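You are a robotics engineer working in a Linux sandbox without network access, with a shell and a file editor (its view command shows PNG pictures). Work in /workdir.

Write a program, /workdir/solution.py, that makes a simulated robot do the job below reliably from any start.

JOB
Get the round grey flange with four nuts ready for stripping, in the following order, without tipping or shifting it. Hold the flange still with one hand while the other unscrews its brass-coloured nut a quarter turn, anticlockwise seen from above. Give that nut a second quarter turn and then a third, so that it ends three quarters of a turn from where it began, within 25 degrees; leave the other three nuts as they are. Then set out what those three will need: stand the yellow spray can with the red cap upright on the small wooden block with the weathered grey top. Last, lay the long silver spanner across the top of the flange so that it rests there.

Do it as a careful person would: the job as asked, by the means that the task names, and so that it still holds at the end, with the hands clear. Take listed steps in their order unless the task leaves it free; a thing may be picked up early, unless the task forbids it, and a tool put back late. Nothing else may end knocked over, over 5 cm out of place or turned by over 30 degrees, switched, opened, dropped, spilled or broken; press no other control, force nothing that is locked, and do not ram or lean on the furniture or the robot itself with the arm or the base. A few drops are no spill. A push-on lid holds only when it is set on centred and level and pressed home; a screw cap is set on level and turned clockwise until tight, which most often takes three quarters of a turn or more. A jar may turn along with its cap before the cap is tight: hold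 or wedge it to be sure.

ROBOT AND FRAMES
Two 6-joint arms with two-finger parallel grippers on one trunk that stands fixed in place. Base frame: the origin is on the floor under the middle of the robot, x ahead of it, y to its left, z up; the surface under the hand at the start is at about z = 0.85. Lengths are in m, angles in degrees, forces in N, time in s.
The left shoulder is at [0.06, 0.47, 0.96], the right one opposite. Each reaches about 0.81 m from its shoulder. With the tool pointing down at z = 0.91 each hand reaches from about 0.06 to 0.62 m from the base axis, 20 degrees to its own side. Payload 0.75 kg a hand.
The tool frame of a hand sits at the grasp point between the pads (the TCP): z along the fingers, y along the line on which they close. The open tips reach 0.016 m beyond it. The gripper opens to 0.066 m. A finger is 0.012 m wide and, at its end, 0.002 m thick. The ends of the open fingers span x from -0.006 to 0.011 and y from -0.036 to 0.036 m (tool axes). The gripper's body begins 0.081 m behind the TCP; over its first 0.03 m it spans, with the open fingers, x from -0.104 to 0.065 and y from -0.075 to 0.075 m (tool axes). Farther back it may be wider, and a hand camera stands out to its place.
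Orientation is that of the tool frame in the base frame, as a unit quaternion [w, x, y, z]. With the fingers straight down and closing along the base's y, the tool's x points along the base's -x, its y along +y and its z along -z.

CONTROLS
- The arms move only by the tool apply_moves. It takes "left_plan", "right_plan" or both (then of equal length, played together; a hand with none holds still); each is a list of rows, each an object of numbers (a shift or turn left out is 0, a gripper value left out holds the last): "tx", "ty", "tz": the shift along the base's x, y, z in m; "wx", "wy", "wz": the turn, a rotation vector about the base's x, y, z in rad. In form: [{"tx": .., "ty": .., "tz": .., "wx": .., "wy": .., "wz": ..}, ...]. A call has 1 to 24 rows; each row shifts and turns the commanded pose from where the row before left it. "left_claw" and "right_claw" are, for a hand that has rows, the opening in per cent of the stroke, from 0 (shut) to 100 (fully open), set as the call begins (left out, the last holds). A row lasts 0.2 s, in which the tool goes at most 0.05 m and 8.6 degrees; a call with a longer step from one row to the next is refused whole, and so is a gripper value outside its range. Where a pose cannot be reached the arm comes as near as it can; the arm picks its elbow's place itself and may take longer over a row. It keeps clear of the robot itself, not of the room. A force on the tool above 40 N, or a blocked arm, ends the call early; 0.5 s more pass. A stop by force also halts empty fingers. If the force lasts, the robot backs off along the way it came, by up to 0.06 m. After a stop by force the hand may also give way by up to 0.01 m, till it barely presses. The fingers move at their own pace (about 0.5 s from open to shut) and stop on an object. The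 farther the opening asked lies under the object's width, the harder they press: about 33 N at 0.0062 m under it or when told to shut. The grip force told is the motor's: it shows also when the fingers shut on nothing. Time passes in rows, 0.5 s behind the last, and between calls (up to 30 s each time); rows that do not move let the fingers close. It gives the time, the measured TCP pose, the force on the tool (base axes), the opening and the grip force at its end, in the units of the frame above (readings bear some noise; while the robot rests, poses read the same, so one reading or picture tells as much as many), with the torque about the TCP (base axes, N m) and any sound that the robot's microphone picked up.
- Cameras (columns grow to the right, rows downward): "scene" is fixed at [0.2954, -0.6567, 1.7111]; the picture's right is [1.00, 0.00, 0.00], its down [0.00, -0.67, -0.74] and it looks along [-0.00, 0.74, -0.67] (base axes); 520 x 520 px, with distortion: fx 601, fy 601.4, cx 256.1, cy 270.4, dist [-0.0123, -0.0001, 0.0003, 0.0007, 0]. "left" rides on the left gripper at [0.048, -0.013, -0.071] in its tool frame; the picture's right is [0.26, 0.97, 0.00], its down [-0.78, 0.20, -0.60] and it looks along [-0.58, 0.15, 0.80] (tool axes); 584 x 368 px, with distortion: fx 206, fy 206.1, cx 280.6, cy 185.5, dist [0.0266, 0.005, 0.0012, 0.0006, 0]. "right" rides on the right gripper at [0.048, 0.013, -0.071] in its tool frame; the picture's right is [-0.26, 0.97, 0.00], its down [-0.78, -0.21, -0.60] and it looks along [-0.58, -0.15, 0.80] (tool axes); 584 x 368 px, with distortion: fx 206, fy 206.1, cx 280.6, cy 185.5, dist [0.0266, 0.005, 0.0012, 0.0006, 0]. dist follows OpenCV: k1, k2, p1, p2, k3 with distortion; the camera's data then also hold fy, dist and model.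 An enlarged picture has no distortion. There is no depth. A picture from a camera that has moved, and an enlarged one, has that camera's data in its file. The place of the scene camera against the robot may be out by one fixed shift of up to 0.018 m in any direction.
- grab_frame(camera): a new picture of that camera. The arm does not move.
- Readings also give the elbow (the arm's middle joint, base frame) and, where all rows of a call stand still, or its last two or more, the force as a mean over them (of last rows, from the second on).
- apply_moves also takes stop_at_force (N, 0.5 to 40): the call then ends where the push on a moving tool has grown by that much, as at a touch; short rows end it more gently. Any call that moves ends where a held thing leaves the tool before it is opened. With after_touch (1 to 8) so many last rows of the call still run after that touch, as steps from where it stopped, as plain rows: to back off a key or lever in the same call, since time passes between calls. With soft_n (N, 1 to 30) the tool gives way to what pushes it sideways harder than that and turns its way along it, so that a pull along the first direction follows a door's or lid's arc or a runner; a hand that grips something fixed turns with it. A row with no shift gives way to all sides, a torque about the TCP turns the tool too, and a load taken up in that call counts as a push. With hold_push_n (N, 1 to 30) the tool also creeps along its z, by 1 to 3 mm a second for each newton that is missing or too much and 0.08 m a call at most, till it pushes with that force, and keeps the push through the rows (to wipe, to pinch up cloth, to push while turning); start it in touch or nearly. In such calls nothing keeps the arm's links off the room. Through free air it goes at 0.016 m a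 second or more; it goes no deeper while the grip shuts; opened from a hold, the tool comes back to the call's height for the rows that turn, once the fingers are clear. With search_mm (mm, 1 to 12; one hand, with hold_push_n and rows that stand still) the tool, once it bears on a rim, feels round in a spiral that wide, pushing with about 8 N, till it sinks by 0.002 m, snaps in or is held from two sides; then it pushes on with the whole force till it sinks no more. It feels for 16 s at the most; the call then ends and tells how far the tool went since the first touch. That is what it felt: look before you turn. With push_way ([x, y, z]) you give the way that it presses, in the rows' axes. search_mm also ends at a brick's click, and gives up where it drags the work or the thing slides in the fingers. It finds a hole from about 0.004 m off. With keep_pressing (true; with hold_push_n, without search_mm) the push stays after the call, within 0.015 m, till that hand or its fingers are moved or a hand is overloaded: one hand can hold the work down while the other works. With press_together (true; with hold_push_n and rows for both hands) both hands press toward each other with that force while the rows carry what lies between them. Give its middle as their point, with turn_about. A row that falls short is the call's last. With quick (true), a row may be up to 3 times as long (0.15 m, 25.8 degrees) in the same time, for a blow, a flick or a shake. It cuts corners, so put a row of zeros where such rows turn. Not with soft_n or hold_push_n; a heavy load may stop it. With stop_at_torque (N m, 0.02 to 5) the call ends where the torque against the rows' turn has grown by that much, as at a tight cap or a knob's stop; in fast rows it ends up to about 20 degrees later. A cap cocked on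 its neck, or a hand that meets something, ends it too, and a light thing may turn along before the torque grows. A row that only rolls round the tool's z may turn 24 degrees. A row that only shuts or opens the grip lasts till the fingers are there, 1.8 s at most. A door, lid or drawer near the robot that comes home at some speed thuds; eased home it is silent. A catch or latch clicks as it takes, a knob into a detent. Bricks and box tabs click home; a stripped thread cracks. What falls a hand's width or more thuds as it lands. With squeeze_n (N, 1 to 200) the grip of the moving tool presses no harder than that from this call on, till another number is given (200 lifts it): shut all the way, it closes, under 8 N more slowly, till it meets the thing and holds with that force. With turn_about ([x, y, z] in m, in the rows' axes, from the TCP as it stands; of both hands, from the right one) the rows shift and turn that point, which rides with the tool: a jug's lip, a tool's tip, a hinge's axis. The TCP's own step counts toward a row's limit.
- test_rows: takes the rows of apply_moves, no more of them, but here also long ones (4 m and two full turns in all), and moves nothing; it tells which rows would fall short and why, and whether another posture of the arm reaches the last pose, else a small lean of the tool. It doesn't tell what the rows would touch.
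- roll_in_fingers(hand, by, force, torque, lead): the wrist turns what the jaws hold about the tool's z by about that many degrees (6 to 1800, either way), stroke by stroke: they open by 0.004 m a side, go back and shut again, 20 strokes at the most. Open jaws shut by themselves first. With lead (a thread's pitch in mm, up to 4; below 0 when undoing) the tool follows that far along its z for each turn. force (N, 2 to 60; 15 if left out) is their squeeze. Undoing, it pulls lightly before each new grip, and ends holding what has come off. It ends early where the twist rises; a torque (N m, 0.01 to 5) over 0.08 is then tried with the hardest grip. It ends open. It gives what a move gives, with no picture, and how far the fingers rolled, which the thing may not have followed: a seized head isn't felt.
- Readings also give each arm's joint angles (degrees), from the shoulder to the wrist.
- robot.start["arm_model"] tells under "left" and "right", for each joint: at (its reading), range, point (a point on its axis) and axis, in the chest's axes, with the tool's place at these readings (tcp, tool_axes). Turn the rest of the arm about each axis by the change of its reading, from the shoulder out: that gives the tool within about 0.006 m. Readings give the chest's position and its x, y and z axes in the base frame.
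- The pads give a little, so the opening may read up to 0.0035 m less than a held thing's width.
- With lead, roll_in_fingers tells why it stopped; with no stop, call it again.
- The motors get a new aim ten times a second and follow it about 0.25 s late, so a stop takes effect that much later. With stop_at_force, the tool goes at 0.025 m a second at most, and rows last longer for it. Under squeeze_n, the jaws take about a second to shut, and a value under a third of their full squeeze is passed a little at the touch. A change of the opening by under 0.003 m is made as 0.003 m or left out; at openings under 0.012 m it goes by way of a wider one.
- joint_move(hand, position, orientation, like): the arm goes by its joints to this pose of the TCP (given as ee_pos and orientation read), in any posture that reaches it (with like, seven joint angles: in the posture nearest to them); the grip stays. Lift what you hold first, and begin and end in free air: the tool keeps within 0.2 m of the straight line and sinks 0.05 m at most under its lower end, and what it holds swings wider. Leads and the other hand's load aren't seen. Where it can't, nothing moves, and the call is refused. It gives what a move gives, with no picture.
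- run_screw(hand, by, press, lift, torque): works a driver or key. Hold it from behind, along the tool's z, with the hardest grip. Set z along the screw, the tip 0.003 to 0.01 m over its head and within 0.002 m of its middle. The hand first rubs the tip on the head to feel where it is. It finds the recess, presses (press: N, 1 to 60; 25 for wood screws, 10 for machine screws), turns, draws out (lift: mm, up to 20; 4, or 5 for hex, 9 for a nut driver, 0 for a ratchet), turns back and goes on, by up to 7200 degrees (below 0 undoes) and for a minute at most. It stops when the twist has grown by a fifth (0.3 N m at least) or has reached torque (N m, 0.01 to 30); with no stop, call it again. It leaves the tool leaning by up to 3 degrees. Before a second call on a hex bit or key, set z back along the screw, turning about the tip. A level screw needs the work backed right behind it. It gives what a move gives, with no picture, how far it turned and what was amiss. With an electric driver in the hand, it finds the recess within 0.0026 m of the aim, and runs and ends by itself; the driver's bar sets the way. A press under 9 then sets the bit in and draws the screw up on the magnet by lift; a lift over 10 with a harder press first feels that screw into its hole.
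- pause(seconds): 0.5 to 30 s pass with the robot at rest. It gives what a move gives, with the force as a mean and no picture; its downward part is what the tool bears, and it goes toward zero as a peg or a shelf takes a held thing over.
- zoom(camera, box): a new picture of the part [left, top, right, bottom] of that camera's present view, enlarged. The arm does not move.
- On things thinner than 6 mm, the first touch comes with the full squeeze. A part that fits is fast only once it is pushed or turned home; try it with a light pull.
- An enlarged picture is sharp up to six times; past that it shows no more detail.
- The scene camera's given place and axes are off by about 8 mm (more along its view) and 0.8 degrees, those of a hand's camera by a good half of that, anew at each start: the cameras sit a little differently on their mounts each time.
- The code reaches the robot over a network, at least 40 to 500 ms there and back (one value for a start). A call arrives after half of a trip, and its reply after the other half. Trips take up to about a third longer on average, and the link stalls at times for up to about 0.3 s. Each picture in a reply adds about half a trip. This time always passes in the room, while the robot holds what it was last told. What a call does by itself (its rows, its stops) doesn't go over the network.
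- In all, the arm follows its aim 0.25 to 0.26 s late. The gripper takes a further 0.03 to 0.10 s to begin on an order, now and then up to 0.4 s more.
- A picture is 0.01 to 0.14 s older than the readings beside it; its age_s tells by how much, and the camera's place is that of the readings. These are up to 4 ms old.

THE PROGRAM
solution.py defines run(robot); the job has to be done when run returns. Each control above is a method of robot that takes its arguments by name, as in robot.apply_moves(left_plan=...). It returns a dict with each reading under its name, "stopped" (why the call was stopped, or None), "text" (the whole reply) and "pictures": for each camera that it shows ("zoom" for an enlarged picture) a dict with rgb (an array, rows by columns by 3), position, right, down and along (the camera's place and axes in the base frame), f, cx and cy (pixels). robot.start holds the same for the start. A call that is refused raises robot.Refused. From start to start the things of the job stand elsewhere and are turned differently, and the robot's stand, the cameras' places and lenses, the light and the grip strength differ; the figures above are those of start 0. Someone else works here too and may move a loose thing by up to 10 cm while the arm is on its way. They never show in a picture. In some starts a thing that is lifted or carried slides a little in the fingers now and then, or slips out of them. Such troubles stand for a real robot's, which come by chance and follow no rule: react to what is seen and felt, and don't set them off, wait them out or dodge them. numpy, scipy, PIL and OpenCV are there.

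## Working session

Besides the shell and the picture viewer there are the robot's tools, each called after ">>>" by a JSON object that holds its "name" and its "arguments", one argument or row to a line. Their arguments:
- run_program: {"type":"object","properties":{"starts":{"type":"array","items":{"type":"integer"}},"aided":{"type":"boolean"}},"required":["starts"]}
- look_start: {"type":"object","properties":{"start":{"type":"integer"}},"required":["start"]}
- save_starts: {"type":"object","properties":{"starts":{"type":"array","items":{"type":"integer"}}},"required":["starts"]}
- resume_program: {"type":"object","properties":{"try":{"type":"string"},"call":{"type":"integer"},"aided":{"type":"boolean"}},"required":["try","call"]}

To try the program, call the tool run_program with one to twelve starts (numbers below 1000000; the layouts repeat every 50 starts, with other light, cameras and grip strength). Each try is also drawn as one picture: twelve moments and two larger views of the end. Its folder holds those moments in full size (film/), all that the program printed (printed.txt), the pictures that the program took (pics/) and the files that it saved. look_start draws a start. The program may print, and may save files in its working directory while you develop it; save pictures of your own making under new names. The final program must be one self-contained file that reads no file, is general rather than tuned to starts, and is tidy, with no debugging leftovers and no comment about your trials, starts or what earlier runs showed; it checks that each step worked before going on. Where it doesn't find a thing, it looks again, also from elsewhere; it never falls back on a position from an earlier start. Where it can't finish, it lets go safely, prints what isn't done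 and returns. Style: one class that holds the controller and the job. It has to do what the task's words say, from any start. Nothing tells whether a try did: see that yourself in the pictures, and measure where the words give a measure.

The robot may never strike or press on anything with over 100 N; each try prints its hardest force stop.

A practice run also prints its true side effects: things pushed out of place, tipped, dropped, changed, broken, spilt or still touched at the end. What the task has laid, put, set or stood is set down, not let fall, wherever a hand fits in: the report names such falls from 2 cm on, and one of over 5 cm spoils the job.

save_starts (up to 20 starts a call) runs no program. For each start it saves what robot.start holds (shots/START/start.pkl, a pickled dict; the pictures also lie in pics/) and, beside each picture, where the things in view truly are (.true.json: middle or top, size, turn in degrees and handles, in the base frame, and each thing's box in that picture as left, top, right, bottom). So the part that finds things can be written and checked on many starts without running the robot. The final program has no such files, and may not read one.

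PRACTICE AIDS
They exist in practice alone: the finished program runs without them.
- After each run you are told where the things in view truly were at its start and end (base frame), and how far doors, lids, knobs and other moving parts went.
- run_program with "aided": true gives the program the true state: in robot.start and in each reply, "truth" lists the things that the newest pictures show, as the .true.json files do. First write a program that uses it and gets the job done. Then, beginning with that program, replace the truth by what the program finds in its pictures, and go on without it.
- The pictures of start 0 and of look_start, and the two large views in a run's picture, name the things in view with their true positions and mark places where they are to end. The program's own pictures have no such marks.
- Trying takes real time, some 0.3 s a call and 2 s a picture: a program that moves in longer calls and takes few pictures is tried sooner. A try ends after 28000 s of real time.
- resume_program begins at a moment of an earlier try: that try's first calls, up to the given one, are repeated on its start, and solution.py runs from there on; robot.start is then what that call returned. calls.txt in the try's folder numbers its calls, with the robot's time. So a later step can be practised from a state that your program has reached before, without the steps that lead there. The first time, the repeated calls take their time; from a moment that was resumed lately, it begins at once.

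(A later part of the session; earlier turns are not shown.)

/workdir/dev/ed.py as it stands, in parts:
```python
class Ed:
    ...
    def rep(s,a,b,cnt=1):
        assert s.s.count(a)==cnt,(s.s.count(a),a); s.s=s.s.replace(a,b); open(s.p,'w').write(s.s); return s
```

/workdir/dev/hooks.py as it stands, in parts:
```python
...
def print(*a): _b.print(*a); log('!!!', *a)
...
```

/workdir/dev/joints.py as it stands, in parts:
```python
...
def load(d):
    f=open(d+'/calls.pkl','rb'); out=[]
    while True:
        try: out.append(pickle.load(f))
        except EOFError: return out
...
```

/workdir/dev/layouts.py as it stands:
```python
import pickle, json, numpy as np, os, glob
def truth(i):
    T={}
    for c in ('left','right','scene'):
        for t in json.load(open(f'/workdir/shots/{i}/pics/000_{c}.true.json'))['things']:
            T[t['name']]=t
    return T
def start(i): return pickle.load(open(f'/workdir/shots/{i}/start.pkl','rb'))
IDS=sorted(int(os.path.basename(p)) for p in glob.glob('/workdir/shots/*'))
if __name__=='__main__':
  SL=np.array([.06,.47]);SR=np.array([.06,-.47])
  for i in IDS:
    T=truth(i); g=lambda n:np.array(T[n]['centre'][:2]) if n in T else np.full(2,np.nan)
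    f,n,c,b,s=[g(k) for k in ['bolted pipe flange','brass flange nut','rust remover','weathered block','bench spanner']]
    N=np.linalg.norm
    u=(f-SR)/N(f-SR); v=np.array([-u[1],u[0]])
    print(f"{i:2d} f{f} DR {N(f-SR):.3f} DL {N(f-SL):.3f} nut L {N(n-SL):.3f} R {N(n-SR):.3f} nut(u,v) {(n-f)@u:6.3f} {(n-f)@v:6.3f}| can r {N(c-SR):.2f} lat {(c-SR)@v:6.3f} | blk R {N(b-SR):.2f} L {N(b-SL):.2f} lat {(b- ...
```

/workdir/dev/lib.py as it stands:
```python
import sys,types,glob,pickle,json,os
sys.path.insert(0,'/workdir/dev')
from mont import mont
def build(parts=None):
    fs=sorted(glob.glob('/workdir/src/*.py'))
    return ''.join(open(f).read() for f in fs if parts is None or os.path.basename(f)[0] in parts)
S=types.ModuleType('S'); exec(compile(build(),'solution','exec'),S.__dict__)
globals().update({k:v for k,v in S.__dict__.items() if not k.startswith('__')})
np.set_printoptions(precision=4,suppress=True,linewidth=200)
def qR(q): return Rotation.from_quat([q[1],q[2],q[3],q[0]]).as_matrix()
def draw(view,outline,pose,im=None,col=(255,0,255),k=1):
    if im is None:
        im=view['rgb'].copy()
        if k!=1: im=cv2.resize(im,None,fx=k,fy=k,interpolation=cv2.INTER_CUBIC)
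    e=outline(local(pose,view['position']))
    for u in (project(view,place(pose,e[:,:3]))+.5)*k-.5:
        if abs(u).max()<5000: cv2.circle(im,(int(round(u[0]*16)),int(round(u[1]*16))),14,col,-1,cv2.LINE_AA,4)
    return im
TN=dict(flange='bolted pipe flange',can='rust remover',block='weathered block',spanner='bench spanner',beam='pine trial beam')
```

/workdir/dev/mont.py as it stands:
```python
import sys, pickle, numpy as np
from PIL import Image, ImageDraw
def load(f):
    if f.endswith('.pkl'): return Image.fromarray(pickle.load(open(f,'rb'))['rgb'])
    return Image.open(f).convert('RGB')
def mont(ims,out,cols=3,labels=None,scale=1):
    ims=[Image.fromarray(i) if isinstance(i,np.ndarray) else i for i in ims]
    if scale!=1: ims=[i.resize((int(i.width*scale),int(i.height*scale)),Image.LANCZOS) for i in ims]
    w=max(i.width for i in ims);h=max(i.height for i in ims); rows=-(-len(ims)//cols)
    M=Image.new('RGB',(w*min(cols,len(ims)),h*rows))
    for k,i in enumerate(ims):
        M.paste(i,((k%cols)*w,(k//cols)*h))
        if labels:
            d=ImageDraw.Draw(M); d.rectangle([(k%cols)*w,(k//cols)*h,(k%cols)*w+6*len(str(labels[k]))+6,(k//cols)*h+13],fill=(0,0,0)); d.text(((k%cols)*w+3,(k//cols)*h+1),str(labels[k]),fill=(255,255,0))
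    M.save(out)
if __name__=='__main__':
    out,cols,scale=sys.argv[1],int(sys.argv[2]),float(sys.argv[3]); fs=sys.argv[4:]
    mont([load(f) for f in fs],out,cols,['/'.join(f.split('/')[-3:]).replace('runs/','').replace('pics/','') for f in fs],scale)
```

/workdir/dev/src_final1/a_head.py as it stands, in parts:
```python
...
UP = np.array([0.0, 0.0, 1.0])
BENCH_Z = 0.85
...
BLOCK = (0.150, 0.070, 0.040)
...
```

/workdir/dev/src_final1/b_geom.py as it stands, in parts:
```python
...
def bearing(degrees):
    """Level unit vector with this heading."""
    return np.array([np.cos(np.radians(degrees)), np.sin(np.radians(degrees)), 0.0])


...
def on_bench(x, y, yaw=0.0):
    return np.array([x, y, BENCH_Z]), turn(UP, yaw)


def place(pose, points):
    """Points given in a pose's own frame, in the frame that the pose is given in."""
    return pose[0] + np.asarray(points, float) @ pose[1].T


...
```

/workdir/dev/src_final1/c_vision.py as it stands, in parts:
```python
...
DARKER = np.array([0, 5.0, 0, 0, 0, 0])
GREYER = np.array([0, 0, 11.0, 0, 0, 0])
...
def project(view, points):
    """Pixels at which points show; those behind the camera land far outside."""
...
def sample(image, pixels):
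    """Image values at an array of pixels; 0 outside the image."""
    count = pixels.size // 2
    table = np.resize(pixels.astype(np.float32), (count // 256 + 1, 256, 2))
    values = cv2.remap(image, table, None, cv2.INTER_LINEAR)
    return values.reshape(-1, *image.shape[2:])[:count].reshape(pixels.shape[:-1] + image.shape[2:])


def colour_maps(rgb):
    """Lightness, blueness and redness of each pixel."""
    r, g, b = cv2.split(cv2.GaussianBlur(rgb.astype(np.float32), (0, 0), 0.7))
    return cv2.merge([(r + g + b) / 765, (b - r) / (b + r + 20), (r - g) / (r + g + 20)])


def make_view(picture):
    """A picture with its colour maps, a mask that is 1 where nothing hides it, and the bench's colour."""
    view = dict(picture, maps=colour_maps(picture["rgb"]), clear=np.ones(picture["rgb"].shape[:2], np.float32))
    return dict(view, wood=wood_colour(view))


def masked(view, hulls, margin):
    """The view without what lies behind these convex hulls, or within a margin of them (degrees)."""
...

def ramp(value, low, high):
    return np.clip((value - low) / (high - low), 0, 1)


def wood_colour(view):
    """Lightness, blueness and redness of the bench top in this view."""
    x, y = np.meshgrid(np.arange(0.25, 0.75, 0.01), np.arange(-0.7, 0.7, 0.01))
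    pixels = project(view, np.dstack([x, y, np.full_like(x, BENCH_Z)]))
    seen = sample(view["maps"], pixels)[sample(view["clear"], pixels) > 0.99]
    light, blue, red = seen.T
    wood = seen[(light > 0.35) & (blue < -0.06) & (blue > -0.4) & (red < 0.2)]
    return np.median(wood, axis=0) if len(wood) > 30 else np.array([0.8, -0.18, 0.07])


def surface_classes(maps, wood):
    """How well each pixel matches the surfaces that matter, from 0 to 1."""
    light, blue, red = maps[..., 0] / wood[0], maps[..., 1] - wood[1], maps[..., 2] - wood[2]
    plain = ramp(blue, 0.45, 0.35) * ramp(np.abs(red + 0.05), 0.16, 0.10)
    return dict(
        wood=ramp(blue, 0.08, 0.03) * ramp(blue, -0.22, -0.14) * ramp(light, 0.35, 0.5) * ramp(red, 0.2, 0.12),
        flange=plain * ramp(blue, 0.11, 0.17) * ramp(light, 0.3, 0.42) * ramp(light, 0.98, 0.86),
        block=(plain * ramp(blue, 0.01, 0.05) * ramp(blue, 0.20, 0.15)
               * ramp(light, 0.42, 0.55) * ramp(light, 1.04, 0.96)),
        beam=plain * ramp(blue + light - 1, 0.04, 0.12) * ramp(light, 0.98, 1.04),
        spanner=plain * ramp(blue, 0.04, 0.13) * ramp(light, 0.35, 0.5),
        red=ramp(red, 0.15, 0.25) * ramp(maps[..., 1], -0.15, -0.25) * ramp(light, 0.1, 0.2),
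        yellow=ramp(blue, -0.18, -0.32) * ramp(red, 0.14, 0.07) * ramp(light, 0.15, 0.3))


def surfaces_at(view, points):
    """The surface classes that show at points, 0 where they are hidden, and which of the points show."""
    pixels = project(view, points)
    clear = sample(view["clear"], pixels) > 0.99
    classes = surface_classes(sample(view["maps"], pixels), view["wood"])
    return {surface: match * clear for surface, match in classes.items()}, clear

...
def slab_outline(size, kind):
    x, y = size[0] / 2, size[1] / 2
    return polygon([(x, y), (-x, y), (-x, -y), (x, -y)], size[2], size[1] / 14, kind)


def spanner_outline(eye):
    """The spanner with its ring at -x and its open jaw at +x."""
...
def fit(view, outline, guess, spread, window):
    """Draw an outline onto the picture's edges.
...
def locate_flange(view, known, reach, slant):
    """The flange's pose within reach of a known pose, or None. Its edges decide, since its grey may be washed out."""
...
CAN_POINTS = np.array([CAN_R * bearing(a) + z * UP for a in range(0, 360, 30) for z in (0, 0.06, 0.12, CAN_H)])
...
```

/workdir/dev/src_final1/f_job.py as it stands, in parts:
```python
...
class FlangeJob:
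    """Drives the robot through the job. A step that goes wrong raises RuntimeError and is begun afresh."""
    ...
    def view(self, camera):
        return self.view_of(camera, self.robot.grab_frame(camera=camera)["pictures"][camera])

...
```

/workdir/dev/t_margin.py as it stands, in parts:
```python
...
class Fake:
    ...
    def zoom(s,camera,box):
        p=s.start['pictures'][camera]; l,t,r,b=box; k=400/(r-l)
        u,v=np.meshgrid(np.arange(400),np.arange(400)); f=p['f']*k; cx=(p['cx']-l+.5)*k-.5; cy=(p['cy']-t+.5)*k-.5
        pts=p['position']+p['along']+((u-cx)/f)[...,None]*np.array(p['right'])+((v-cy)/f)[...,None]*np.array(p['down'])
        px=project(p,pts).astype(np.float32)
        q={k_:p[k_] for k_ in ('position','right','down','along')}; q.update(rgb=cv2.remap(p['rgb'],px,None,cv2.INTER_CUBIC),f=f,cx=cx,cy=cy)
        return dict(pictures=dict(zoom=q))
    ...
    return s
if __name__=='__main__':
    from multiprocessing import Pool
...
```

>>> {"name": "save_starts", "arguments": {
  "starts": [320,321,322,323,324,325,326,327,328,329,330,331,332,333,334,335,336,337,338,339]
}}

```text
shots/320: start.pkl, pics/000_scene.true.json, pics/000_right.true.json, pics/000_left.true.json
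shots/321: start.pkl, pics/000_scene.true.json, pics/000_right.true.json, pics/000_left.true.json
shots/322: start.pkl, pics/000_scene.true.json, pics/000_right.true.json, pics/000_left.true.json
shots/323: start.pkl, pics/000_scene.true.json, pics/000_right.true.json, pics/000_left.true.json
shots/324: start.pkl, pics/000_scene.true.json, pics/000_right.true.json, pics/000_left.true.json
shots/325: start.pkl, pics/000_scene.true.json, pics/000_right.true.json, pics/000_left.true.json
shots/326: start.pkl, pics/000_scene.true.json, pics/000_right.true.json, pics/000_left.true.json
shots/327: start.pkl, pics/000_scene.true.json, pics/000_right.true.json, pics/000_left.true.json
shots/328: start.pkl, pics/000_scene.true.json, pics/000_right.true.json, pics/000_left.true.json
shots/329: start.pkl, pics/000_scene.true.json, pics/000_right.true.json, pics/000_left.true.json
shots/330: start.pkl, pics/000_scene.true.json, pics/000_right.true.json, pics/000_left.true.json
shots/331: start.pkl, pics/000_scene.true.json, pics/000_right.true.json, pics/000_left.true.json
shots/332: start.pkl, pics/000_scene.true.json, pics/000_right.true.json, pics/000_left.true.json
shots/333: start.pkl, pics/000_scene.true.json, pics/000_right.true.json, pics/000_left.true.json
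shots/334: start.pkl, pics/000_scene.true.json, pics/000_right.true.json, pics/000_left.true.json
shots/335: start.pkl, pics/000_scene.true.json, pics/000_right.true.json, pics/000_left.true.json
shots/336: start.pkl, pics/000_scene.true.json, pics/000_right.true.json, pics/000_left.true.json
shots/337: start.pkl, pics/000_scene.true.json, pics/000_right.true.json, pics/000_left.true.json
shots/338: start.pkl, pics/000_scene.true.json, pics/000_right.true.json, pics/000_left.true.json
shots/339: start.pkl, pics/000_scene.true.json, pics/000_right.true.json, pics/000_left.true.json
```

>>> {"name": "save_starts", "arguments": {
  "starts": [400,401,402,403,404,405,406,407,408,409,410,411,412,413,414,415,416,417,418,419]
}}

```text
shots/400: start.pkl, pics/000_scene.true.json, pics/000_right.true.json, pics/000_left.true.json
shots/401: start.pkl, pics/000_scene.true.json, pics/000_right.true.json, pics/000_left.true.json
shots/402: start.pkl, pics/000_scene.true.json, pics/000_right.true.json, pics/000_left.true.json
shots/403: start.pkl, pics/000_scene.true.json, pics/000_right.true.json, pics/000_left.true.json
shots/404: start.pkl, pics/000_scene.true.json, pics/000_right.true.json, pics/000_left.true.json
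shots/405: start.pkl, pics/000_scene.true.json, pics/000_right.true.json, pics/000_left.true.json
shots/406: start.pkl, pics/000_scene.true.json, pics/000_right.true.json, pics/000_left.true.json
shots/407: start.pkl, pics/000_scene.true.json, pics/000_right.true.json, pics/000_left.true.json
shots/408: start.pkl, pics/000_scene.true.json, pics/000_right.true.json, pics/000_left.true.json
shots/409: start.pkl, pics/000_scene.true.json, pics/000_right.true.json, pics/000_left.true.json
shots/410: start.pkl, pics/000_scene.true.json, pics/000_right.true.json, pics/000_left.true.json
shots/411: start.pkl, pics/000_scene.true.json, pics/000_right.true.json, pics/000_left.true.json
shots/412: start.pkl, pics/000_scene.true.json, pics/000_right.true.json, pics/000_left.true.json
shots/413: start.pkl, pics/000_scene.true.json, pics/000_right.true.json, pics/000_left.true.json
shots/414: start.pkl, pics/000_scene.true.json, pics/000_right.true.json, pics/000_left.true.json
shots/415: start.pkl, pics/000_scene.true.json, pics/000_right.true.json, pics/000_left.true.json
shots/416: start.pkl, pics/000_scene.true.json, pics/000_right.true.json, pics/000_left.true.json
shots/417: start.pkl, pics/000_scene.true.json, pics/000_right.true.json, pics/000_left.true.json
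shots/418: start.pkl, pics/000_scene.true.json, pics/000_right.true.json, pics/000_left.true.json
shots/419: start.pkl, pics/000_scene.true.json, pics/000_right.true.json, pics/000_left.true.json
```

>>> {"name": "save_starts", "arguments": {
  "starts": [420,421,422,423,424,425,426,427,428,429,430,431,432,433,434,440,441,442,443,444]
}}

```text
shots/420: start.pkl, pics/000_scene.true.json, pics/000_right.true.json, pics/000_left.true.json
shots/421: start.pkl, pics/000_scene.true.json, pics/000_right.true.json, pics/000_left.true.json
shots/422: start.pkl, pics/000_scene.true.json, pics/000_right.true.json, pics/000_left.true.json
shots/423: start.pkl, pics/000_scene.true.json, pics/000_right.true.json, pics/000_left.true.json
shots/424: start.pkl, pics/000_scene.true.json, pics/000_right.true.json, pics/000_left.true.json
shots/425: start.pkl, pics/000_scene.true.json, pics/000_right.true.json, pics/000_left.true.json
shots/426: start.pkl, pics/000_scene.true.json, pics/000_right.true.json, pics/000_left.true.json
shots/427: start.pkl, pics/000_scene.true.json, pics/000_right.true.json, pics/000_left.true.json
shots/428: start.pkl, pics/000_scene.true.json, pics/000_right.true.json, pics/000_left.true.json
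shots/429: start.pkl, pics/000_scene.true.json, pics/000_right.true.json, pics/000_left.true.json
shots/430: start.pkl, pics/000_scene.true.json, pics/000_right.true.json, pics/000_left.true.json
shots/431: start.pkl, pics/000_scene.true.json, pics/000_right.true.json, pics/000_left.true.json
shots/432: start.pkl, pics/000_scene.true.json, pics/000_right.true.json, pics/000_left.true.json
shots/433: start.pkl, pics/000_scene.true.json, pics/000_right.true.json, pics/000_left.true.json
shots/434: start.pkl, pics/000_scene.true.json, pics/000_right.true.json, pics/000_left.true.json
shots/440: start.pkl, pics/000_scene.true.json, pics/000_right.true.json, pics/000_left.true.json
shots/441: start.pkl, pics/000_scene.true.json, pics/000_right.true.json, pics/000_left.true.json
shots/442: start.pkl, pics/000_scene.true.json, pics/000_right.true.json, pics/000_left.true.json
shots/443: start.pkl, pics/000_scene.true.json, pics/000_right.true.json, pics/000_left.true.json
shots/444: start.pkl, pics/000_scene.true.json, pics/000_right.true.json, pics/000_left.true.json
```

```bash
cd /workdir/dev; cat > t_colset.py <<'E'
from lib import *
from layouts import truth,start,IDS
from t_margin import Fake
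TT={}
for j in IDS: TT.setdefault(j%50,{}).update(truth(j))
def poses(i):
    T=TT[i%50]; return {n:on_bench(*T[TN[n]]['centre'][:2],T[TN[n]]['yaw']) for n in TN if TN[n] in T}
def one(i):
    job=S.FlangeJob(Fake(i)); P=poses(i); v=job.view('scene')
    f=S.locate_flange(v,P['flange'],0.07,0.8)
    if f is None: return i,None
    f=fit(v,flange_outline,f,[.03,.03,.03,.8,.8,.01],.002)[0]
    shift=P['flange'][0]-f[0]; v=dict(v,position=v['position']+shift); v=masked(v,[place(P['can'],CAN_POINTS)],0.2)
    def col(pts):
        px=project(v,pts); ok=sample(v['clear'],px)>.99
        return np.median(sample(v['rgb'].astype(np.float32),px)[ok],axis=0) if ok.sum()>3 else np.full(3,np.nan)
    b=fit(v,lambda e:slab_outline(BLOCK,GREYER+DARKER*.5),P['block'],[.01,.01,.002,.5,.5,2],.008)[0]
    s=fit(v,lambda e:np.c_[spanner_outline(e)[:72,:6],np.tile(GREYER+DARKER*.5,(72,1))],P['spanner'],[.01,.01,.002,.5,.5,2],.008)[0]
    x,y=np.meshgrid(np.arange(.25,.75,.01),np.arange(-.7,.7,.01)); px=project(v,np.dstack([x,y,0*x+.85])); m=sample(v['maps'],px); ok=(sample(v['clear'],px)>.99)&(m[...,0]>.35)&(m[...,1]<-.06)&(m[...,1]>-.4)&(m[...,2]<.2)
    C=dict(wood=np.median(sample(v['rgb'].astype(np.float32),px)[ok],axis=0),
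      block=col(place(b,[(x,y,.04) for x in np.linspace(-.06,.06,13) for y in np.linspace(-.025,.025,6)])),
      flange=col(place(P['flange'],[r*bearing(a)+.034*UP for r in (.036,.066) for a in range(0,360,10)])),
      spanner=col(place(s,[(x,0,.0065) for x in np.linspace(-.09,.09,30)])))
    return i,dict(shift=shift,C=C,wood=v['wood'],block=b,spanner=s)
if __name__=='__main__':
    from multiprocessing import Pool
    D=dict(Pool(2).imap(one,IDS)); pickle.dump(D,open('colset.pkl','wb')); print([i for i in D if D[i] is None])
E
time OMP_NUM_THREADS=1 python3 t_colset.py
cat > t_colshow.py <<'E'
from lib import *
import matplotlib; 
E
python3 -c "import matplotlib; print(matplotlib.__version__)"
```

```text
[]
real	0m21.247s
user	0m39.794s
sys	0m0.755s
Traceback (most recent call last):
  File "<string>", line 1, in <module>
    import matplotlib; print(matplotlib.__version__)
    ^^^^^^^^^^^^^^^^^
ModuleNotFoundError: No module named 'matplotlib'
```

```bash
cd /workdir/dev; cat > t_colshow.py <<'E'
from lib import *
D=pickle.load(open('colset.pkl','rb'))
def mp(c): r,g,b=c; return np.array([(r+g+b)/765,(b-r)/(b+r+20),(r-g)/(r+g+20)])
def rel(c,w): m=mp(c); return np.array([m[0]/w[0],m[1]-w[1],m[2]-w[2]])
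for n in ('block','spanner','flange'):
    A=np.array([rel(d['C'][n],d['wood']) for d in D.values()]); print(n); print(np.nanpercentile(A,[0,2,10,50,90,98,100],axis=0).T.round(2))
print('wood'); print(np.percentile([d['wood'] for d in D.values()],[0,2,10,50,90,98,100],axis=0).T.round(2))
for i,d in D.items():
    cl={n:surface_classes(mp(d['C'][n]),d['wood'])[n] for n in ('block','spanner','flange')}
    if min(cl.values())<.8: print(i,'W',d['C']['wood'],'B',d['C']['block'],rel(d['C']['block'],d['wood']).round(2),'S',rel(d['C']['spanner'],d['wood']).round(2),'F',d['C']['flange'],rel(d['C']['flange'],d['wood']).round(2),np.round(list(cl.values()),1))
E
python3 t_colshow.py
```

```text
block
[[ 0.69  0.7   0.73  0.8   0.85  0.87  0.98]
 [ 0.02  0.05  0.07  0.11  0.13  0.13  0.14]
 [-0.06 -0.05 -0.05 -0.04 -0.01  0.02  0.05]]
spanner
[[ 0.67  0.7   0.76  0.87  1.16  1.22  1.34]
 [ 0.08  0.12  0.14  0.18  0.21  0.22  0.23]
 [-0.09 -0.08 -0.08 -0.06 -0.04 -0.01  0.02]]
flange
[[ 0.66  0.68  0.7   0.74  0.79  0.83  0.88]
 [ 0.15  0.17  0.19  0.23  0.26  0.27  0.28]
 [-0.12 -0.12 -0.11 -0.09 -0.06 -0.04 -0.01]]
wood
[[ 0.6   0.65  0.72  0.81  0.87  0.92  0.94]
 [-0.26 -0.25 -0.22 -0.18 -0.14 -0.11 -0.1 ]
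 [ 0.    0.    0.04  0.06  0.09  0.1   0.1 ]]
35 W [254.2812 251.0796 192.4561] B [204.6943 190.6099 168.5146] [0.81 0.04 0.03] S [0.97 0.11 0.  ] F [192.7046 200.2031 201.4258] [ 0.85  0.15 -0.02] [0.6 0.8 0.6]
43 W [254.1797 252.4512 204.4062] B [229.875  219.9238 202.9785] [0.92 0.04 0.02] S [ 1.07  0.1  -0.  ] F [190.166  199.7256 208.6929] [ 0.84  0.15 -0.03] [0.8 0.6 0.6]
136 W [254.3125 210.7188 142.5928] B [219.7119 163.9844 130.0742] [0.85 0.02 0.05] S [0.94 0.08 0.02] F [170.8848 145.5723 135.957 ] [ 0.75  0.15 -0.01] [0.2 0.4 0.7]
407 W [254.7188 254.2734 208.1367] B [244.5347 239.3081 218.2939] [0.98 0.04 0.01] S [ 1.02  0.12 -0.02] F [192.9238 214.2603 225.6406] [ 0.88  0.17 -0.05] [0.6 0.9 0.8]
```

```bash
cd /workdir/dev; cat > t_unclip.py <<'E'
from lib import *
from layouts import start
D=pickle.load(open('colset.pkl','rb'))
def mp(c): r,g,b=c; return np.array([(r+g+b)/765,(b-r)/(b+r+20),(r-g)/(r+g+20)])
for i,d in D.items():
    if d['C']['wood'][0]<247: continue
    v=make_view(start(i)['pictures']['scene'])
    x,y=np.meshgrid(np.arange(.25,.75,.005),np.arange(-.7,.7,.005)); px=project(v,np.dstack([x,y,0*x+.85])); m=sample(v['maps'],px); ok=(sample(v['clear'],px)>.99)&(m[...,0]>.35)&(m[...,1]<-.06)&(m[...,1]>-.4)&(m[...,2]<.2)
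    c=sample(cv2.GaussianBlur(v['rgb'].astype(np.float32),(0,0),.7),px)[ok]; med=np.median(c,axis=0)
    s=''
    for lo in (0,200,225):
        u=c[(c.max(1)<250)&(c.max(1)>lo)]; ratio=np.median(u/u[:,2:],axis=0); w=np.maximum(med,ratio*med[2])
        s+=f' | {len(u)/len(c):.2f} {w.round()} fl {(mp(d["C"]["flange"])-mp(w))[1:].round(2)} bl {(mp(d["C"]["block"])-mp(w))[1:].round(2)}'
    print(f'{i:3d}',med.round(),s)
E
python3 t_unclip.py
```

```text
  0 [249. 219. 179.]  | 0.54 [255. 219. 179.] fl [ 0.24 -0.1 ] bl [ 0.12 -0.05] | 0.44 [255. 219. 179.] fl [ 0.24 -0.1 ] bl [ 0.12 -0.05] | 0.36 [254. 220. 179.] fl [ 0.23 -0.09] bl [ 0.12 -0.04]
  1 [254. 210. 155.]  | 0.37 [262. 210. 155.] fl [ 0.27 -0.12] bl [ 0.13 -0.05] | 0.30 [262. 210. 155.] fl [ 0.27 -0.12] bl [ 0.13 -0.05] | 0.23 [261. 210. 155.] fl [ 0.27 -0.12] bl [ 0.13 -0.05]
  3 [250. 223. 176.]  | 0.48 [257. 224. 176.] fl [ 0.26 -0.11] bl [ 0.13 -0.05] | 0.43 [257. 224. 176.] fl [ 0.26 -0.11] bl [ 0.13 -0.05] | 0.36 [256. 224. 176.] fl [ 0.26 -0.11] bl [ 0.13 -0.05]
  4 [253. 223. 174.]  | 0.37 [266. 226. 174.] fl [ 0.24 -0.09] bl [ 0.12 -0.04] | 0.32 [266. 226. 174.] fl [ 0.24 -0.09] bl [ 0.12 -0.04] | 0.27 [265. 226. 174.] fl [ 0.23 -0.09] bl [ 0.11 -0.04]
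  5 [248. 219. 171.]  | 0.59 [256. 221. 171.] fl [ 0.25 -0.1 ] bl [ 0.12 -0.04] | 0.51 [255. 221. 171.] fl [ 0.25 -0.1 ] bl [ 0.12 -0.04] | 0.43 [254. 221. 171.] fl [ 0.24 -0.1 ] bl [ 0.11 -0.04]
  6 [254. 210. 158.]  | 0.34 [262. 210. 158.] fl [ 0.24 -0.11] bl [ 0.13 -0.05] | 0.23 [263. 210. 158.] fl [ 0.24 -0.11] bl [ 0.13 -0.05] | 0.16 [263. 210. 158.] fl [ 0.24 -0.11] bl [ 0.13 -0.05]
  8 [254. 241. 184.]  | 0.20 [289. 245. 184.] fl [ 0.25 -0.11] bl [ 0.12 -0.05] | 0.17 [290. 247. 184.] fl [ 0.25 -0.11] bl [ 0.12 -0.05] | 0.11 [295. 249. 184.] fl [ 0.26 -0.11] bl [ 0.13 -0.05]
 10 [254. 244. 197.]  | 0.19 [292. 247. 197.] fl [ 0.27 -0.11] bl [ 0.15 -0.06] | 0.13 [291. 247. 197.] fl [ 0.27 -0.11] bl [ 0.15 -0.06] | 0.08 [291. 247. 197.] fl [ 0.27 -0.11] bl [ 0.15 -0.06]
 14 [251. 222. 167.]  | 0.44 [261. 224. 167.] fl [ 0.23 -0.09] bl [ 0.11 -0.04] | 0.35 [261. 225. 167.] fl [ 0.23 -0.09] bl [ 0.11 -0.04] | 0.28 [261. 225. 167.] fl [ 0.23 -0.09] bl [ 0.11 -0.04]
 23 [254. 231. 178.]  | 0.20 [280. 234. 178.] fl [ 0.24 -0.1 ] bl [ 0.12 -0.05] | 0.17 [281. 235. 178.] fl [ 0.24 -0.1 ] bl [ 0.12 -0.05] | 0.11 [282. 237. 178.] fl [ 0.24 -0.1 ] bl [ 0.12 -0.05]
 25 [250. 211. 161.]  | 0.52 [253. 212. 161.] fl [ 0.26 -0.11] bl [ 0.13 -0.05] | 0.45 [253. 212. 161.] fl [ 0.26 -0.11] bl [ 0.13 -0.05] | 0.38 [253. 212. 161.] fl [ 0.26 -0.11] bl [ 0.13 -0.05]
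 31 [251. 207. 154.]  | 0.47 [261. 210. 154.] fl [ 0.27 -0.11] bl [ 0.13 -0.05] | 0.38 [261. 210. 154.] fl [ 0.27 -0.11] bl [ 0.13 -0.05] | 0.30 [260. 210. 154.] fl [ 0.27 -0.11] bl [ 0.13 -0.05]
 35 [254. 251. 192.]  | 0.14 [275. 251. 192.] fl [ 0.19 -0.06] bl [ 0.08 -0.01] | 0.11 [280. 251. 192.] fl [ 0.2  -0.07] bl [ 0.09 -0.02] | 0.07 [301. 254. 192.] fl [ 0.23 -0.1 ] bl [ 0.12 -0.05]
 36 [249. 211. 162.]  | 0.53 [253. 211. 162.] fl [ 0.27 -0.11] bl [ 0.14 -0.05] | 0.42 [254. 212. 162.] fl [ 0.27 -0.11] bl [ 0.14 -0.05] | 0.34 [253. 211. 162.] fl [ 0.27 -0.11] bl [ 0.14 -0.05]
 37 [251. 209. 159.]  | 0.47 [257. 211. 159.] fl [ 0.26 -0.11] bl [ 0.13 -0.05] | 0.40 [258. 211. 159.] fl [ 0.26 -0.11] bl [ 0.13 -0.05] | 0.34 [257. 211. 159.] fl [ 0.26 -0.11] bl [ 0.13 -0.05]
 42 [253. 232. 177.]  | 0.33 [268. 236. 177.] fl [ 0.23 -0.09] bl [ 0.11 -0.04] | 0.26 [270. 237. 177.] fl [ 0.23 -0.09] bl [ 0.11 -0.04] | 0.19 [270. 237. 177.] fl [ 0.23 -0.09] bl [ 0.11 -0.04]
 43 [254. 253. 204.]  | 0.16 [288. 253. 204.] fl [ 0.21 -0.09] bl [ 0.1  -0.04] | 0.12 [286. 253. 204.] fl [ 0.2  -0.08] bl [ 0.1  -0.04] | 0.09 [284. 253. 204.] fl [ 0.2  -0.08] bl [ 0.1  -0.04]
136 [254. 210. 142.]  | 0.17 [254. 210. 142.] fl [ 0.16 -0.01] bl [0.03 0.05] | 0.11 [254. 210. 142.] fl [ 0.16 -0.01] bl [0.03 0.05] | 0.07 [254. 210. 142.] fl [ 0.16 -0.01] bl [0.03 0.05]
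137 [253. 229. 177.]  | 0.26 [271. 231. 177.] fl [ 0.26 -0.11] bl [ 0.13 -0.05] | 0.20 [272. 232. 177.] fl [ 0.26 -0.11] bl [ 0.13 -0.05] | 0.16 [271. 232. 177.] fl [ 0.26 -0.11] bl [ 0.13 -0.05]
138 [250. 204. 144.]  | 0.49 [259. 207. 144.] fl [ 0.27 -0.11] bl [ 0.13 -0.05] | 0.39 [260. 208. 144.] fl [ 0.27 -0.11] bl [ 0.13 -0.05] | 0.31 [259. 208. 144.] fl [ 0.27 -0.11] bl [ 0.13 -0.05]
142 [248. 221. 166.]  | 0.55 [256. 222. 166.] fl [ 0.21 -0.08] bl [ 0.08 -0.02] | 0.45 [256. 223. 166.] fl [ 0.21 -0.07] bl [ 0.08 -0.02] | 0.38 [257. 224. 166.] fl [ 0.21 -0.07] bl [ 0.08 -0.02]
143 [253. 229. 186.]  | 0.32 [267. 231. 186.] fl [ 0.26 -0.11] bl [ 0.14 -0.05] | 0.25 [267. 231. 186.] fl [ 0.26 -0.11] bl [ 0.14 -0.05] | 0.20 [266. 231. 186.] fl [ 0.26 -0.11] bl [ 0.13 -0.05]
144 [254. 247. 192.]  | 0.15 [270. 247. 192.] fl [ 0.22 -0.07] bl [ 0.09 -0.01] | 0.11 [280. 247. 192.] fl [ 0.23 -0.09] bl [ 0.11 -0.03] | 0.07 [292. 248. 192.] fl [ 0.25 -0.1 ] bl [ 0.13 -0.05]
204 [254. 252. 205.]  | 0.17 [299. 258. 205.] fl [ 0.26 -0.11] bl [ 0.13 -0.05] | 0.14 [301. 260. 205.] fl [ 0.27 -0.11] bl [ 0.14 -0.05] | 0.10 [297. 259. 205.] fl [ 0.26 -0.11] bl [ 0.13 -0.05]
207 [254. 231. 176.]  | 0.26 [280. 234. 176.] fl [ 0.23 -0.1 ] bl [ 0.13 -0.05] | 0.21 [280. 234. 176.] fl [ 0.24 -0.1 ] bl [ 0.13 -0.05] | 0.15 [282. 235. 176.] fl [ 0.24 -0.1 ] bl [ 0.13 -0.05]
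214 [252. 227. 179.]  | 0.39 [261. 228. 179.] fl [ 0.25 -0.1 ] bl [ 0.12 -0.05] | 0.32 [262. 228. 179.] fl [ 0.25 -0.1 ] bl [ 0.12 -0.05] | 0.23 [261. 228. 179.] fl [ 0.25 -0.1 ] bl [ 0.12 -0.05]
215 [254. 224. 171.]  | 0.35 [276. 228. 171.] fl [ 0.27 -0.11] bl [ 0.14 -0.05] | 0.26 [276. 229. 171.] fl [ 0.27 -0.11] bl [ 0.14 -0.05] | 0.19 [274. 228. 171.] fl [ 0.27 -0.11] bl [ 0.14 -0.05]
222 [248. 227. 185.]  | 0.57 [254. 229. 185.] fl [ 0.24 -0.1 ] bl [ 0.12 -0.05] | 0.52 [254. 229. 185.] fl [ 0.23 -0.1 ] bl [ 0.12 -0.05] | 0.45 [253. 229. 185.] fl [ 0.23 -0.09] bl [ 0.12 -0.05]
229 [254. 222. 168.]  | 0.30 [265. 222. 168.] fl [ 0.25 -0.11] bl [ 0.13 -0.05] | 0.24 [267. 223. 168.] fl [ 0.25 -0.11] bl [ 0.13 -0.06] | 0.17 [266. 223. 168.] fl [ 0.25 -0.11] bl [ 0.13 -0.05]
231 [253. 222. 174.]  | 0.38 [265. 225. 174.] fl [ 0.26 -0.11] bl [ 0.13 -0.05] | 0.32 [266. 225. 174.] fl [ 0.26 -0.11] bl [ 0.13 -0.05] | 0.27 [266. 225. 174.] fl [ 0.26 -0.11] bl [ 0.13 -0.05]
235 [248. 219. 170.]  | 0.60 [252. 220. 170.] fl [ 0.24 -0.1 ] bl [ 0.12 -0.05] | 0.55 [252. 220. 170.] fl [ 0.24 -0.1 ] bl [ 0.12 -0.05] | 0.46 [251. 220. 170.] fl [ 0.24 -0.1 ] bl [ 0.12 -0.05]
237 [253. 223. 164.]  | 0.38 [274. 227. 164.] fl [ 0.26 -0.11] bl [ 0.13 -0.05] | 0.31 [275. 227. 164.] fl [ 0.26 -0.11] bl [ 0.13 -0.05] | 0.25 [274. 227. 164.] fl [ 0.26 -0.1 ] bl [ 0.13 -0.05]
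238 [254. 236. 186.]  | 0.23 [268. 236. 186.] fl [ 0.22 -0.09] bl [ 0.1  -0.03] | 0.19 [269. 236. 186.] fl [ 0.22 -0.09] bl [ 0.1  -0.03] | 0.15 [269. 236. 186.] fl [ 0.22 -0.09] bl [ 0.1  -0.03]
243 [253. 215. 167.]  | 0.39 [268. 218. 167.] fl [ 0.26 -0.11] bl [ 0.14 -0.05] | 0.31 [269. 219. 167.] fl [ 0.26 -0.11] bl [ 0.14 -0.05] | 0.24 [269. 219. 167.] fl [ 0.26 -0.11] bl [ 0.14 -0.05]
301 [248. 227. 185.]  | 0.55 [256. 229. 185.] fl [ 0.25 -0.1 ] bl [ 0.12 -0.04] | 0.48 [256. 229. 185.] fl [ 0.25 -0.1 ] bl [ 0.12 -0.04] | 0.41 [255. 229. 185.] fl [ 0.25 -0.09] bl [ 0.12 -0.04]
304 [254. 219. 164.]  | 0.20 [276. 220. 164.] fl [ 0.24 -0.11] bl [ 0.12 -0.05] | 0.15 [278. 221. 164.] fl [ 0.25 -0.11] bl [ 0.12 -0.05] | 0.11 [276. 220. 164.] fl [ 0.24 -0.1 ] bl [ 0.12 -0.05]
307 [249. 214. 162.]  | 0.53 [256. 216. 162.] fl [ 0.27 -0.11] bl [ 0.14 -0.05] | 0.43 [256. 216. 162.] fl [ 0.27 -0.11] bl [ 0.14 -0.05] | 0.34 [255. 216. 162.] fl [ 0.27 -0.11] bl [ 0.14 -0.05]
308 [254. 237. 194.]  | 0.15 [283. 237. 194.] fl [ 0.25 -0.11] bl [ 0.13 -0.05] | 0.13 [285. 238. 194.] fl [ 0.25 -0.11] bl [ 0.13 -0.05] | 0.10 [283. 237. 194.] fl [ 0.25 -0.11] bl [ 0.13 -0.05]
310 [248. 213. 163.]  | 0.57 [253. 213. 163.] fl [ 0.24 -0.09] bl [ 0.12 -0.04] | 0.48 [254. 213. 163.] fl [ 0.24 -0.09] bl [ 0.12 -0.04] | 0.40 [253. 213. 163.] fl [ 0.23 -0.09] bl [ 0.12 -0.04]
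313 [254. 221. 178.]  | 0.31 [264. 221. 178.] fl [ 0.24 -0.1 ] bl [ 0.13 -0.05] | 0.26 [264. 221. 178.] fl [ 0.24 -0.1 ] bl [ 0.13 -0.05] | 0.21 [264. 221. 178.] fl [ 0.24 -0.1 ] bl [ 0.13 -0.05]
315 [254. 226. 167.]  | 0.19 [286. 229. 167.] fl [ 0.22 -0.09] bl [ 0.11 -0.04] | 0.15 [288. 230. 167.] fl [ 0.22 -0.1 ] bl [ 0.11 -0.05] | 0.10 [291. 232. 167.] fl [ 0.23 -0.1 ] bl [ 0.12 -0.05]
317 [254. 242. 191.]  | 0.18 [288. 242. 191.] fl [ 0.24 -0.1 ] bl [ 0.12 -0.05] | 0.16 [290. 243. 191.] fl [ 0.25 -0.1 ] bl [ 0.13 -0.05] | 0.09 [297. 247. 191.] fl [ 0.26 -0.11] bl [ 0.14 -0.06]
321 [252. 217. 174.]  | 0.42 [258. 218. 174.] fl [ 0.24 -0.1 ] bl [ 0.13 -0.05] | 0.37 [258. 218. 174.] fl [ 0.24 -0.1 ] bl [ 0.13 -0.05] | 0.30 [258. 218. 174.] fl [ 0.24 -0.1 ] bl [ 0.13 -0.05]
324 [251. 227. 175.]  | 0.47 [259. 229. 175.] fl [ 0.27 -0.11] bl [ 0.14 -0.05] | 0.41 [259. 229. 175.] fl [ 0.27 -0.11] bl [ 0.14 -0.05] | 0.35 [258. 229. 175.] fl [ 0.27 -0.11] bl [ 0.14 -0.05]
328 [253. 229. 182.]  | 0.34 [268. 231. 182.] fl [ 0.27 -0.11] bl [ 0.14 -0.05] | 0.29 [268. 231. 182.] fl [ 0.27 -0.11] bl [ 0.14 -0.05] | 0.23 [267. 231. 182.] fl [ 0.26 -0.11] bl [ 0.14 -0.05]
329 [247. 213. 161.]  | 0.56 [250. 213. 161.] fl [ 0.26 -0.11] bl [ 0.13 -0.05] | 0.47 [251. 214. 161.] fl [ 0.26 -0.11] bl [ 0.13 -0.05] | 0.40 [250. 213. 161.] fl [ 0.26 -0.1 ] bl [ 0.13 -0.05]
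330 [254. 219. 160.]  | 0.17 [265. 219. 160.] fl [ 0.2  -0.06] bl [ 0.08 -0.  ] | 0.14 [272. 219. 160.] fl [ 0.21 -0.07] bl [ 0.09 -0.02] | 0.09 [290. 219. 160.] fl [ 0.24 -0.1 ] bl [ 0.12 -0.04]
333 [248. 225. 177.]  | 0.56 [253. 226. 177.] fl [ 0.26 -0.11] bl [ 0.13 -0.05] | 0.49 [253. 226. 177.] fl [ 0.26 -0.11] bl [ 0.13 -0.05] | 0.41 [252. 226. 177.] fl [ 0.25 -0.1 ] bl [ 0.13 -0.05]
334 [253. 221. 164.]  | 0.42 [264. 223. 164.] fl [ 0.26 -0.11] bl [ 0.13 -0.05] | 0.32 [265. 224. 164.] fl [ 0.26 -0.11] bl [ 0.13 -0.05] | 0.25 [264. 223. 164.] fl [ 0.26 -0.11] bl [ 0.13 -0.05]
335 [250. 225. 177.]  | 0.49 [257. 227. 177.] fl [ 0.26 -0.11] bl [ 0.13 -0.05] | 0.44 [257. 227. 177.] fl [ 0.26 -0.11] bl [ 0.13 -0.05] | 0.37 [256. 227. 177.] fl [ 0.26 -0.11] bl [ 0.13 -0.05]
339 [248. 209. 158.]  | 0.59 [254. 211. 158.] fl [ 0.25 -0.1 ] bl [ 0.12 -0.05] | 0.50 [254. 211. 158.] fl [ 0.25 -0.1 ] bl [ 0.12 -0.05] | 0.42 [253. 211. 158.] fl [ 0.25 -0.1 ] bl [ 0.12 -0.04]
404 [254. 252. 188.]  | 0.14 [297. 254. 188.] fl [ 0.26 -0.11] bl [ 0.13 -0.05] | 0.12 [300. 257. 188.] fl [ 0.26 -0.11] bl [ 0.13 -0.05] | 0.08 [300. 257. 188.] fl [ 0.26 -0.11] bl [ 0.13 -0.05]
407 [255. 254. 207.]  | 0.16 [310. 273. 207.] fl [ 0.27 -0.11] bl [ 0.14 -0.05] | 0.13 [311. 274. 207.] fl [ 0.27 -0.11] bl [ 0.14 -0.05] | 0.10 [309. 273. 207.] fl [ 0.27 -0.11] bl [ 0.14 -0.05]
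408 [255. 254. 202.]  | 0.16 [299. 258. 202.] fl [ 0.26 -0.11] bl [ 0.13 -0.05] | 0.13 [302. 260. 202.] fl [ 0.27 -0.12] bl [ 0.14 -0.05] | 0.09 [300. 260. 202.] fl [ 0.27 -0.11] bl [ 0.14 -0.05]
413 [254. 230. 189.]  | 0.26 [272. 232. 189.] fl [ 0.27 -0.12] bl [ 0.14 -0.06] | 0.22 [272. 232. 189.] fl [ 0.27 -0.11] bl [ 0.14 -0.06] | 0.16 [271. 232. 189.] fl [ 0.27 -0.11] bl [ 0.14 -0.06]
414 [250. 222. 167.]  | 0.51 [257. 223. 167.] fl [ 0.24 -0.1 ] bl [ 0.1  -0.04] | 0.42 [256. 223. 167.] fl [ 0.24 -0.09] bl [ 0.1  -0.03] | 0.35 [253. 222. 167.] fl [ 0.23 -0.09] bl [ 0.1  -0.03]
419 [253. 220. 166.]  | 0.34 [266. 223. 166.] fl [ 0.26 -0.11] bl [ 0.13 -0.05] | 0.27 [267. 223. 166.] fl [ 0.26 -0.11] bl [ 0.13 -0.05] | 0.20 [267. 223. 166.] fl [ 0.26 -0.11] bl [ 0.13 -0.05]
421 [254. 231. 175.]  | 0.31 [273. 237. 175.] fl [ 0.24 -0.09] bl [ 0.12 -0.04] | 0.24 [276. 238. 175.] fl [ 0.24 -0.09] bl [ 0.12 -0.04] | 0.19 [274. 238. 175.] fl [ 0.24 -0.09] bl [ 0.12 -0.04]
424 [248. 228. 180.]  | 0.61 [257. 231. 180.] fl [ 0.24 -0.1 ] bl [ 0.11 -0.04] | 0.54 [256. 230. 180.] fl [ 0.23 -0.1 ] bl [ 0.11 -0.04] | 0.48 [254. 230. 180.] fl [ 0.23 -0.09] bl [ 0.11 -0.04]
427 [254. 212. 156.]  | 0.28 [271. 214. 156.] fl [ 0.27 -0.12] bl [ 0.14 -0.06] | 0.21 [271. 214. 156.] fl [ 0.27 -0.12] bl [ 0.14 -0.06] | 0.15 [269. 214. 156.] fl [ 0.27 -0.12] bl [ 0.14 -0.06]
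430 [252. 218. 171.]  | 0.38 [257. 219. 171.] fl [ 0.27 -0.12] bl [ 0.14 -0.06] | 0.33 [257. 219. 171.] fl [ 0.27 -0.12] bl [ 0.14 -0.06] | 0.27 [257. 219. 171.] fl [ 0.27 -0.12] bl [ 0.14 -0.06]
432 [253. 217. 167.]  | 0.40 [263. 219. 167.] fl [ 0.28 -0.12] bl [ 0.15 -0.06] | 0.31 [262. 219. 167.] fl [ 0.28 -0.12] bl [ 0.15 -0.06] | 0.23 [260. 218. 167.] fl [ 0.27 -0.12] bl [ 0.14 -0.06]
433 [254. 218. 166.]  | 0.32 [265. 219. 166.] fl [ 0.28 -0.12] bl [ 0.15 -0.06] | 0.23 [267. 220. 166.] fl [ 0.29 -0.12] bl [ 0.15 -0.06] | 0.17 [266. 220. 166.] fl [ 0.29 -0.12] bl [ 0.15 -0.06]
440 [254. 220. 163.]  | 0.40 [268. 221. 163.] fl [ 0.23 -0.09] bl [ 0.11 -0.04] | 0.21 [278. 226. 163.] fl [ 0.24 -0.1 ] bl [ 0.13 -0.05] | 0.13 [279. 227. 163.] fl [ 0.25 -0.1 ] bl [ 0.13 -0.05]
443 [248. 208. 157.]  | 0.58 [252. 209. 157.] fl [ 0.23 -0.09] bl [ 0.12 -0.05] | 0.50 [252. 209. 157.] fl [ 0.23 -0.09] bl [ 0.12 -0.05] | 0.41 [252. 209. 157.] fl [ 0.23 -0.09] bl [ 0.12 -0.05]
444 [253. 234. 187.]  | 0.36 [278. 242. 187.] fl [ 0.24 -0.09] bl [ 0.12 -0.05] | 0.30 [278. 242. 187.] fl [ 0.24 -0.09] bl [ 0.12 -0.05] | 0.24 [276. 242. 187.] fl [ 0.23 -0.09] bl [ 0.12 -0.04]
```

```bash
cd /workdir/dev; cat ed.py; grep -n "colour_maps\|wood_colour\|make_view" ../src/*.py; python3 - <<'E'
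from ed import Ed
e=Ed('src/c_vision.py')
e.rep('''def colour_maps(rgb):
    """Lightness, blueness and redness of each pixel."""
    r, g, b = cv2.split(cv2.GaussianBlur(rgb.astype(np.float32), (0, 0), 0.7))
    return cv2.merge([(r + g + b) / 765, (b - r) / (b + r + 20), (r - g) / (r + g + 20)])


def make_view(picture):
    """A picture with its colour maps, a mask that is 1 where nothing hides it, and the bench's colour."""
    view = dict(picture, maps=colour_maps(picture["rgb"]), clear=np.ones(picture["rgb"].shape[:2], np.float32))
    return dict(view, wood=wood_colour(view))
''','''def ramp(value, low, high):
    return np.clip((value - low) / (high - low), 0, 1)


def colour_maps(rgb):
    """Lightness, blueness and redness of each pixel."""
    r, g, b = np.moveaxis(rgb, -1, 0)
    return np.stack([(r + g + b) / 765, (b - r) / (b + r + 20), (r - g) / (r + g + 20)], -1)


def bench_colours(picture, rgb):
    """Colours of the bare wood that shows where the bench is."""
    x, y = np.meshgrid(np.arange(0.25, 0.75, 0.005), np.arange(-0.7, 0.7, 0.005))
    seen = sample(rgb, project(picture, np.dstack([x, y, np.full_like(x, BENCH_Z)]))).reshape(-1, 3)
    light, blue, red = colour_maps(seen).T
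    return seen[(light > 0.35) & (blue < -0.06) & (blue > -0.45) & (red < 0.25)]


def restored(rgb, wood):
    """The picture with its burnt-out channels raised to what the hue of the shaded wood gives for the bench."""
    shaded = wood[np.abs(wood.max(axis=1) - 237) < 12]
    if len(shaded) < 30:
        return rgb
    unburnt = np.median(shaded / shaded[:, 2:], axis=0) * np.minimum(rgb[..., 2:], np.median(wood[:, 2]))
    return rgb + ramp(rgb, 247, 253) * np.maximum(unburnt - rgb, 0)


def make_view(picture):
    """A picture with its colour maps, a mask that is 1 where nothing hides it, and the bench's colour."""
    rgb = cv2.GaussianBlur(picture["rgb"].astype(np.float32), (0, 0), 0.7)
    rgb = restored(rgb, bench_colours(picture, rgb))
    wood = colour_maps(bench_colours(picture, rgb))
    return dict(picture, maps=colour_maps(rgb), clear=np.ones_like(rgb[..., 0]),
                wood=np.median(wood, axis=0) if len(wood) > 120 else np.array([0.8, -0.18, 0.07]))
''')
e.rep('''def ramp(value, low, high):
    return np.clip((value - low) / (high - low), 0, 1)


def wood_colour(view):
    """Lightness, blueness and redness of the bench top in this view."""
    x, y = np.meshgrid(np.arange(0.25, 0.75, 0.01), np.arange(-0.7, 0.7, 0.01))
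    pixels = project(view, np.dstack([x, y, np.full_like(x, BENCH_Z)]))
    seen = sample(view["maps"], pixels)[sample(view["clear"], pixels) > 0.99]
    light, blue, red = seen.T
    wood = seen[(light > 0.35) & (blue < -0.06) & (blue > -0.4) & (red < 0.2)]
    return np.median(wood, axis=0) if len(wood) > 30 else np.array([0.8, -0.18, 0.07])


''','')
E
cp colset.pkl colset_old.pkl; cat > t_col2.py <<'E'
from lib import *
from layouts import start
import time
D=pickle.load(open('colset.pkl','rb')); from t_colset import poses
A={n:[] for n in ('block','spanner','flange','beam','bench')}; ids=[]
for i,d in D.items():
    p=dict(start(i)['pictures']['scene']); p['position']=p['position']+d['shift']; t=time.time(); v=make_view(p); t=time.time()-t; P=poses(i); v=masked(v,[place(P['can'],CAN_POINTS)],.2); ids.append(i)
    pts=dict(block=place(d['block'],[(x,y,.04) for x in np.linspace(-.06,.06,13) for y in np.linspace(-.025,.025,6)]),flange=place(P['flange'],[r*bearing(a)+.034*UP for r in (.036,.066) for a in range(0,360,10)]),spanner=place(d['spanner'],[(x,0,.0065) for x in np.linspace(-.09,.09,30)]))
    if 'beam' in P: pts['beam']=place(P['beam'],[(x,y,.07) for x in np.linspace(-.18,.18,13) for y in (-.025,.025)])
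    pts['bench']=place(d['spanner'],[(x,y,0) for x in np.linspace(-.09,.09,30) for y in (-.03,.03)])
    for n in A:
        if n not in pts: A[n].append([np.nan]*5); continue
        px=project(v,pts[n]); ok=sample(v['clear'],px)>.99; m=sample(v['maps'],px)[ok]
        if len(m)<4: A[n].append([np.nan]*5); continue
        c=surface_classes(m,v['wood']); m=np.median(m,axis=0); A[n].append([m[0]/v['wood'][0],m[1]-v['wood'][1],m[2]-v['wood'][2],c['wood' if n=='bench' else n].mean(),c['block'].mean()])
print(v['maps'].dtype,t)
for n in A: a=np.array(A[n]); print(n,[ids[k] for k in np.argsort(a[:,3])[:5]]); print(np.nanpercentile(a,[0,2,10,50,90,98,100],axis=0).T.round(2))
E
python3 t_col2.py
```

```text
class Ed:
    def __init__(s,p): s.p='/workdir/'+p; s.s=open(s.p).read()
    def rep(s,a,b,cnt=1):
        assert s.s.count(a)==cnt,(s.s.count(a),a); s.s=s.s.replace(a,b); open(s.p,'w').write(s.s); return s
../src/c_vision.py:38:def colour_maps(rgb):
../src/c_vision.py:44:def make_view(picture):
../src/c_vision.py:46:    view = dict(picture, maps=colour_maps(picture["rgb"]), clear=np.ones(picture["rgb"].shape[:2], np.float32))
../src/c_vision.py:47:    return dict(view, wood=wood_colour(view))
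../src/c_vision.py:66:def wood_colour(view):
../src/f_job.py:195:        return masked(make_view(self.placed(camera, picture)), hiding, 0.2 if camera == "scene" else 0.7)
float32 0.015295982360839844
block [136, 407, 16, 225, 316]
[[ 0.7   0.7   0.73  0.79  0.84  0.86  0.88]
 [ 0.04  0.08  0.1   0.12  0.13  0.14  0.14]
 [-0.06 -0.06 -0.05 -0.05 -0.03 -0.02  0.04]
 [ 0.66  0.95  0.97  0.98  0.99  1.    1.  ]
 [ 0.66  0.95  0.97  0.98  0.99  1.    1.  ]]
spanner [43, 136, 308, 407, 142]
[[ 0.68  0.71  0.77  0.86  1.15  1.22  1.33]
 [ 0.09  0.12  0.16  0.18  0.21  0.22  0.22]
 [-0.09 -0.08 -0.08 -0.07 -0.05 -0.02  0.01]
 [ 0.57  0.82  1.    1.    1.    1.    1.  ]
 [ 0.    0.    0.    0.12  0.6   0.9   1.  ]]
flange [136, 142, 43, 320, 434]
[[ 0.65  0.68  0.69  0.73  0.77  0.8   0.81]
 [ 0.17  0.2   0.22  0.24  0.26  0.27  0.27]
 [-0.12 -0.12 -0.11 -0.1  -0.08 -0.07 -0.03]
 [ 0.85  0.89  0.92  0.95  0.97  0.99  1.  ]
 [ 0.    0.    0.    0.02  0.05  0.1   0.53]]
beam [407, 440, 204, 206, 22]
[[ 1.03  1.07  1.14  1.18  1.24  1.26  1.28]
 [ 0.04  0.08  0.1   0.14  0.16  0.17  0.17]
 [-0.09 -0.08 -0.08 -0.06 -0.03  0.    0.  ]
 [ 0.32  0.9   0.96  1.    1.    1.    1.  ]
 [ 0.    0.    0.    0.    0.02  0.04  0.23]]
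bench [433, 33, 333, 233, 317]
[[ 0.61  0.86  0.96  1.    1.04  1.06  1.07]
 [-0.04 -0.02 -0.01 -0.    0.01  0.03  0.07]
 [-0.03 -0.02 -0.01  0.    0.01  0.01  0.02]
 [ 0.49  0.58  0.88  0.99  1.    1.    1.  ]
 [ 0.    0.    0.    0.    0.02  0.11  0.46]]
```

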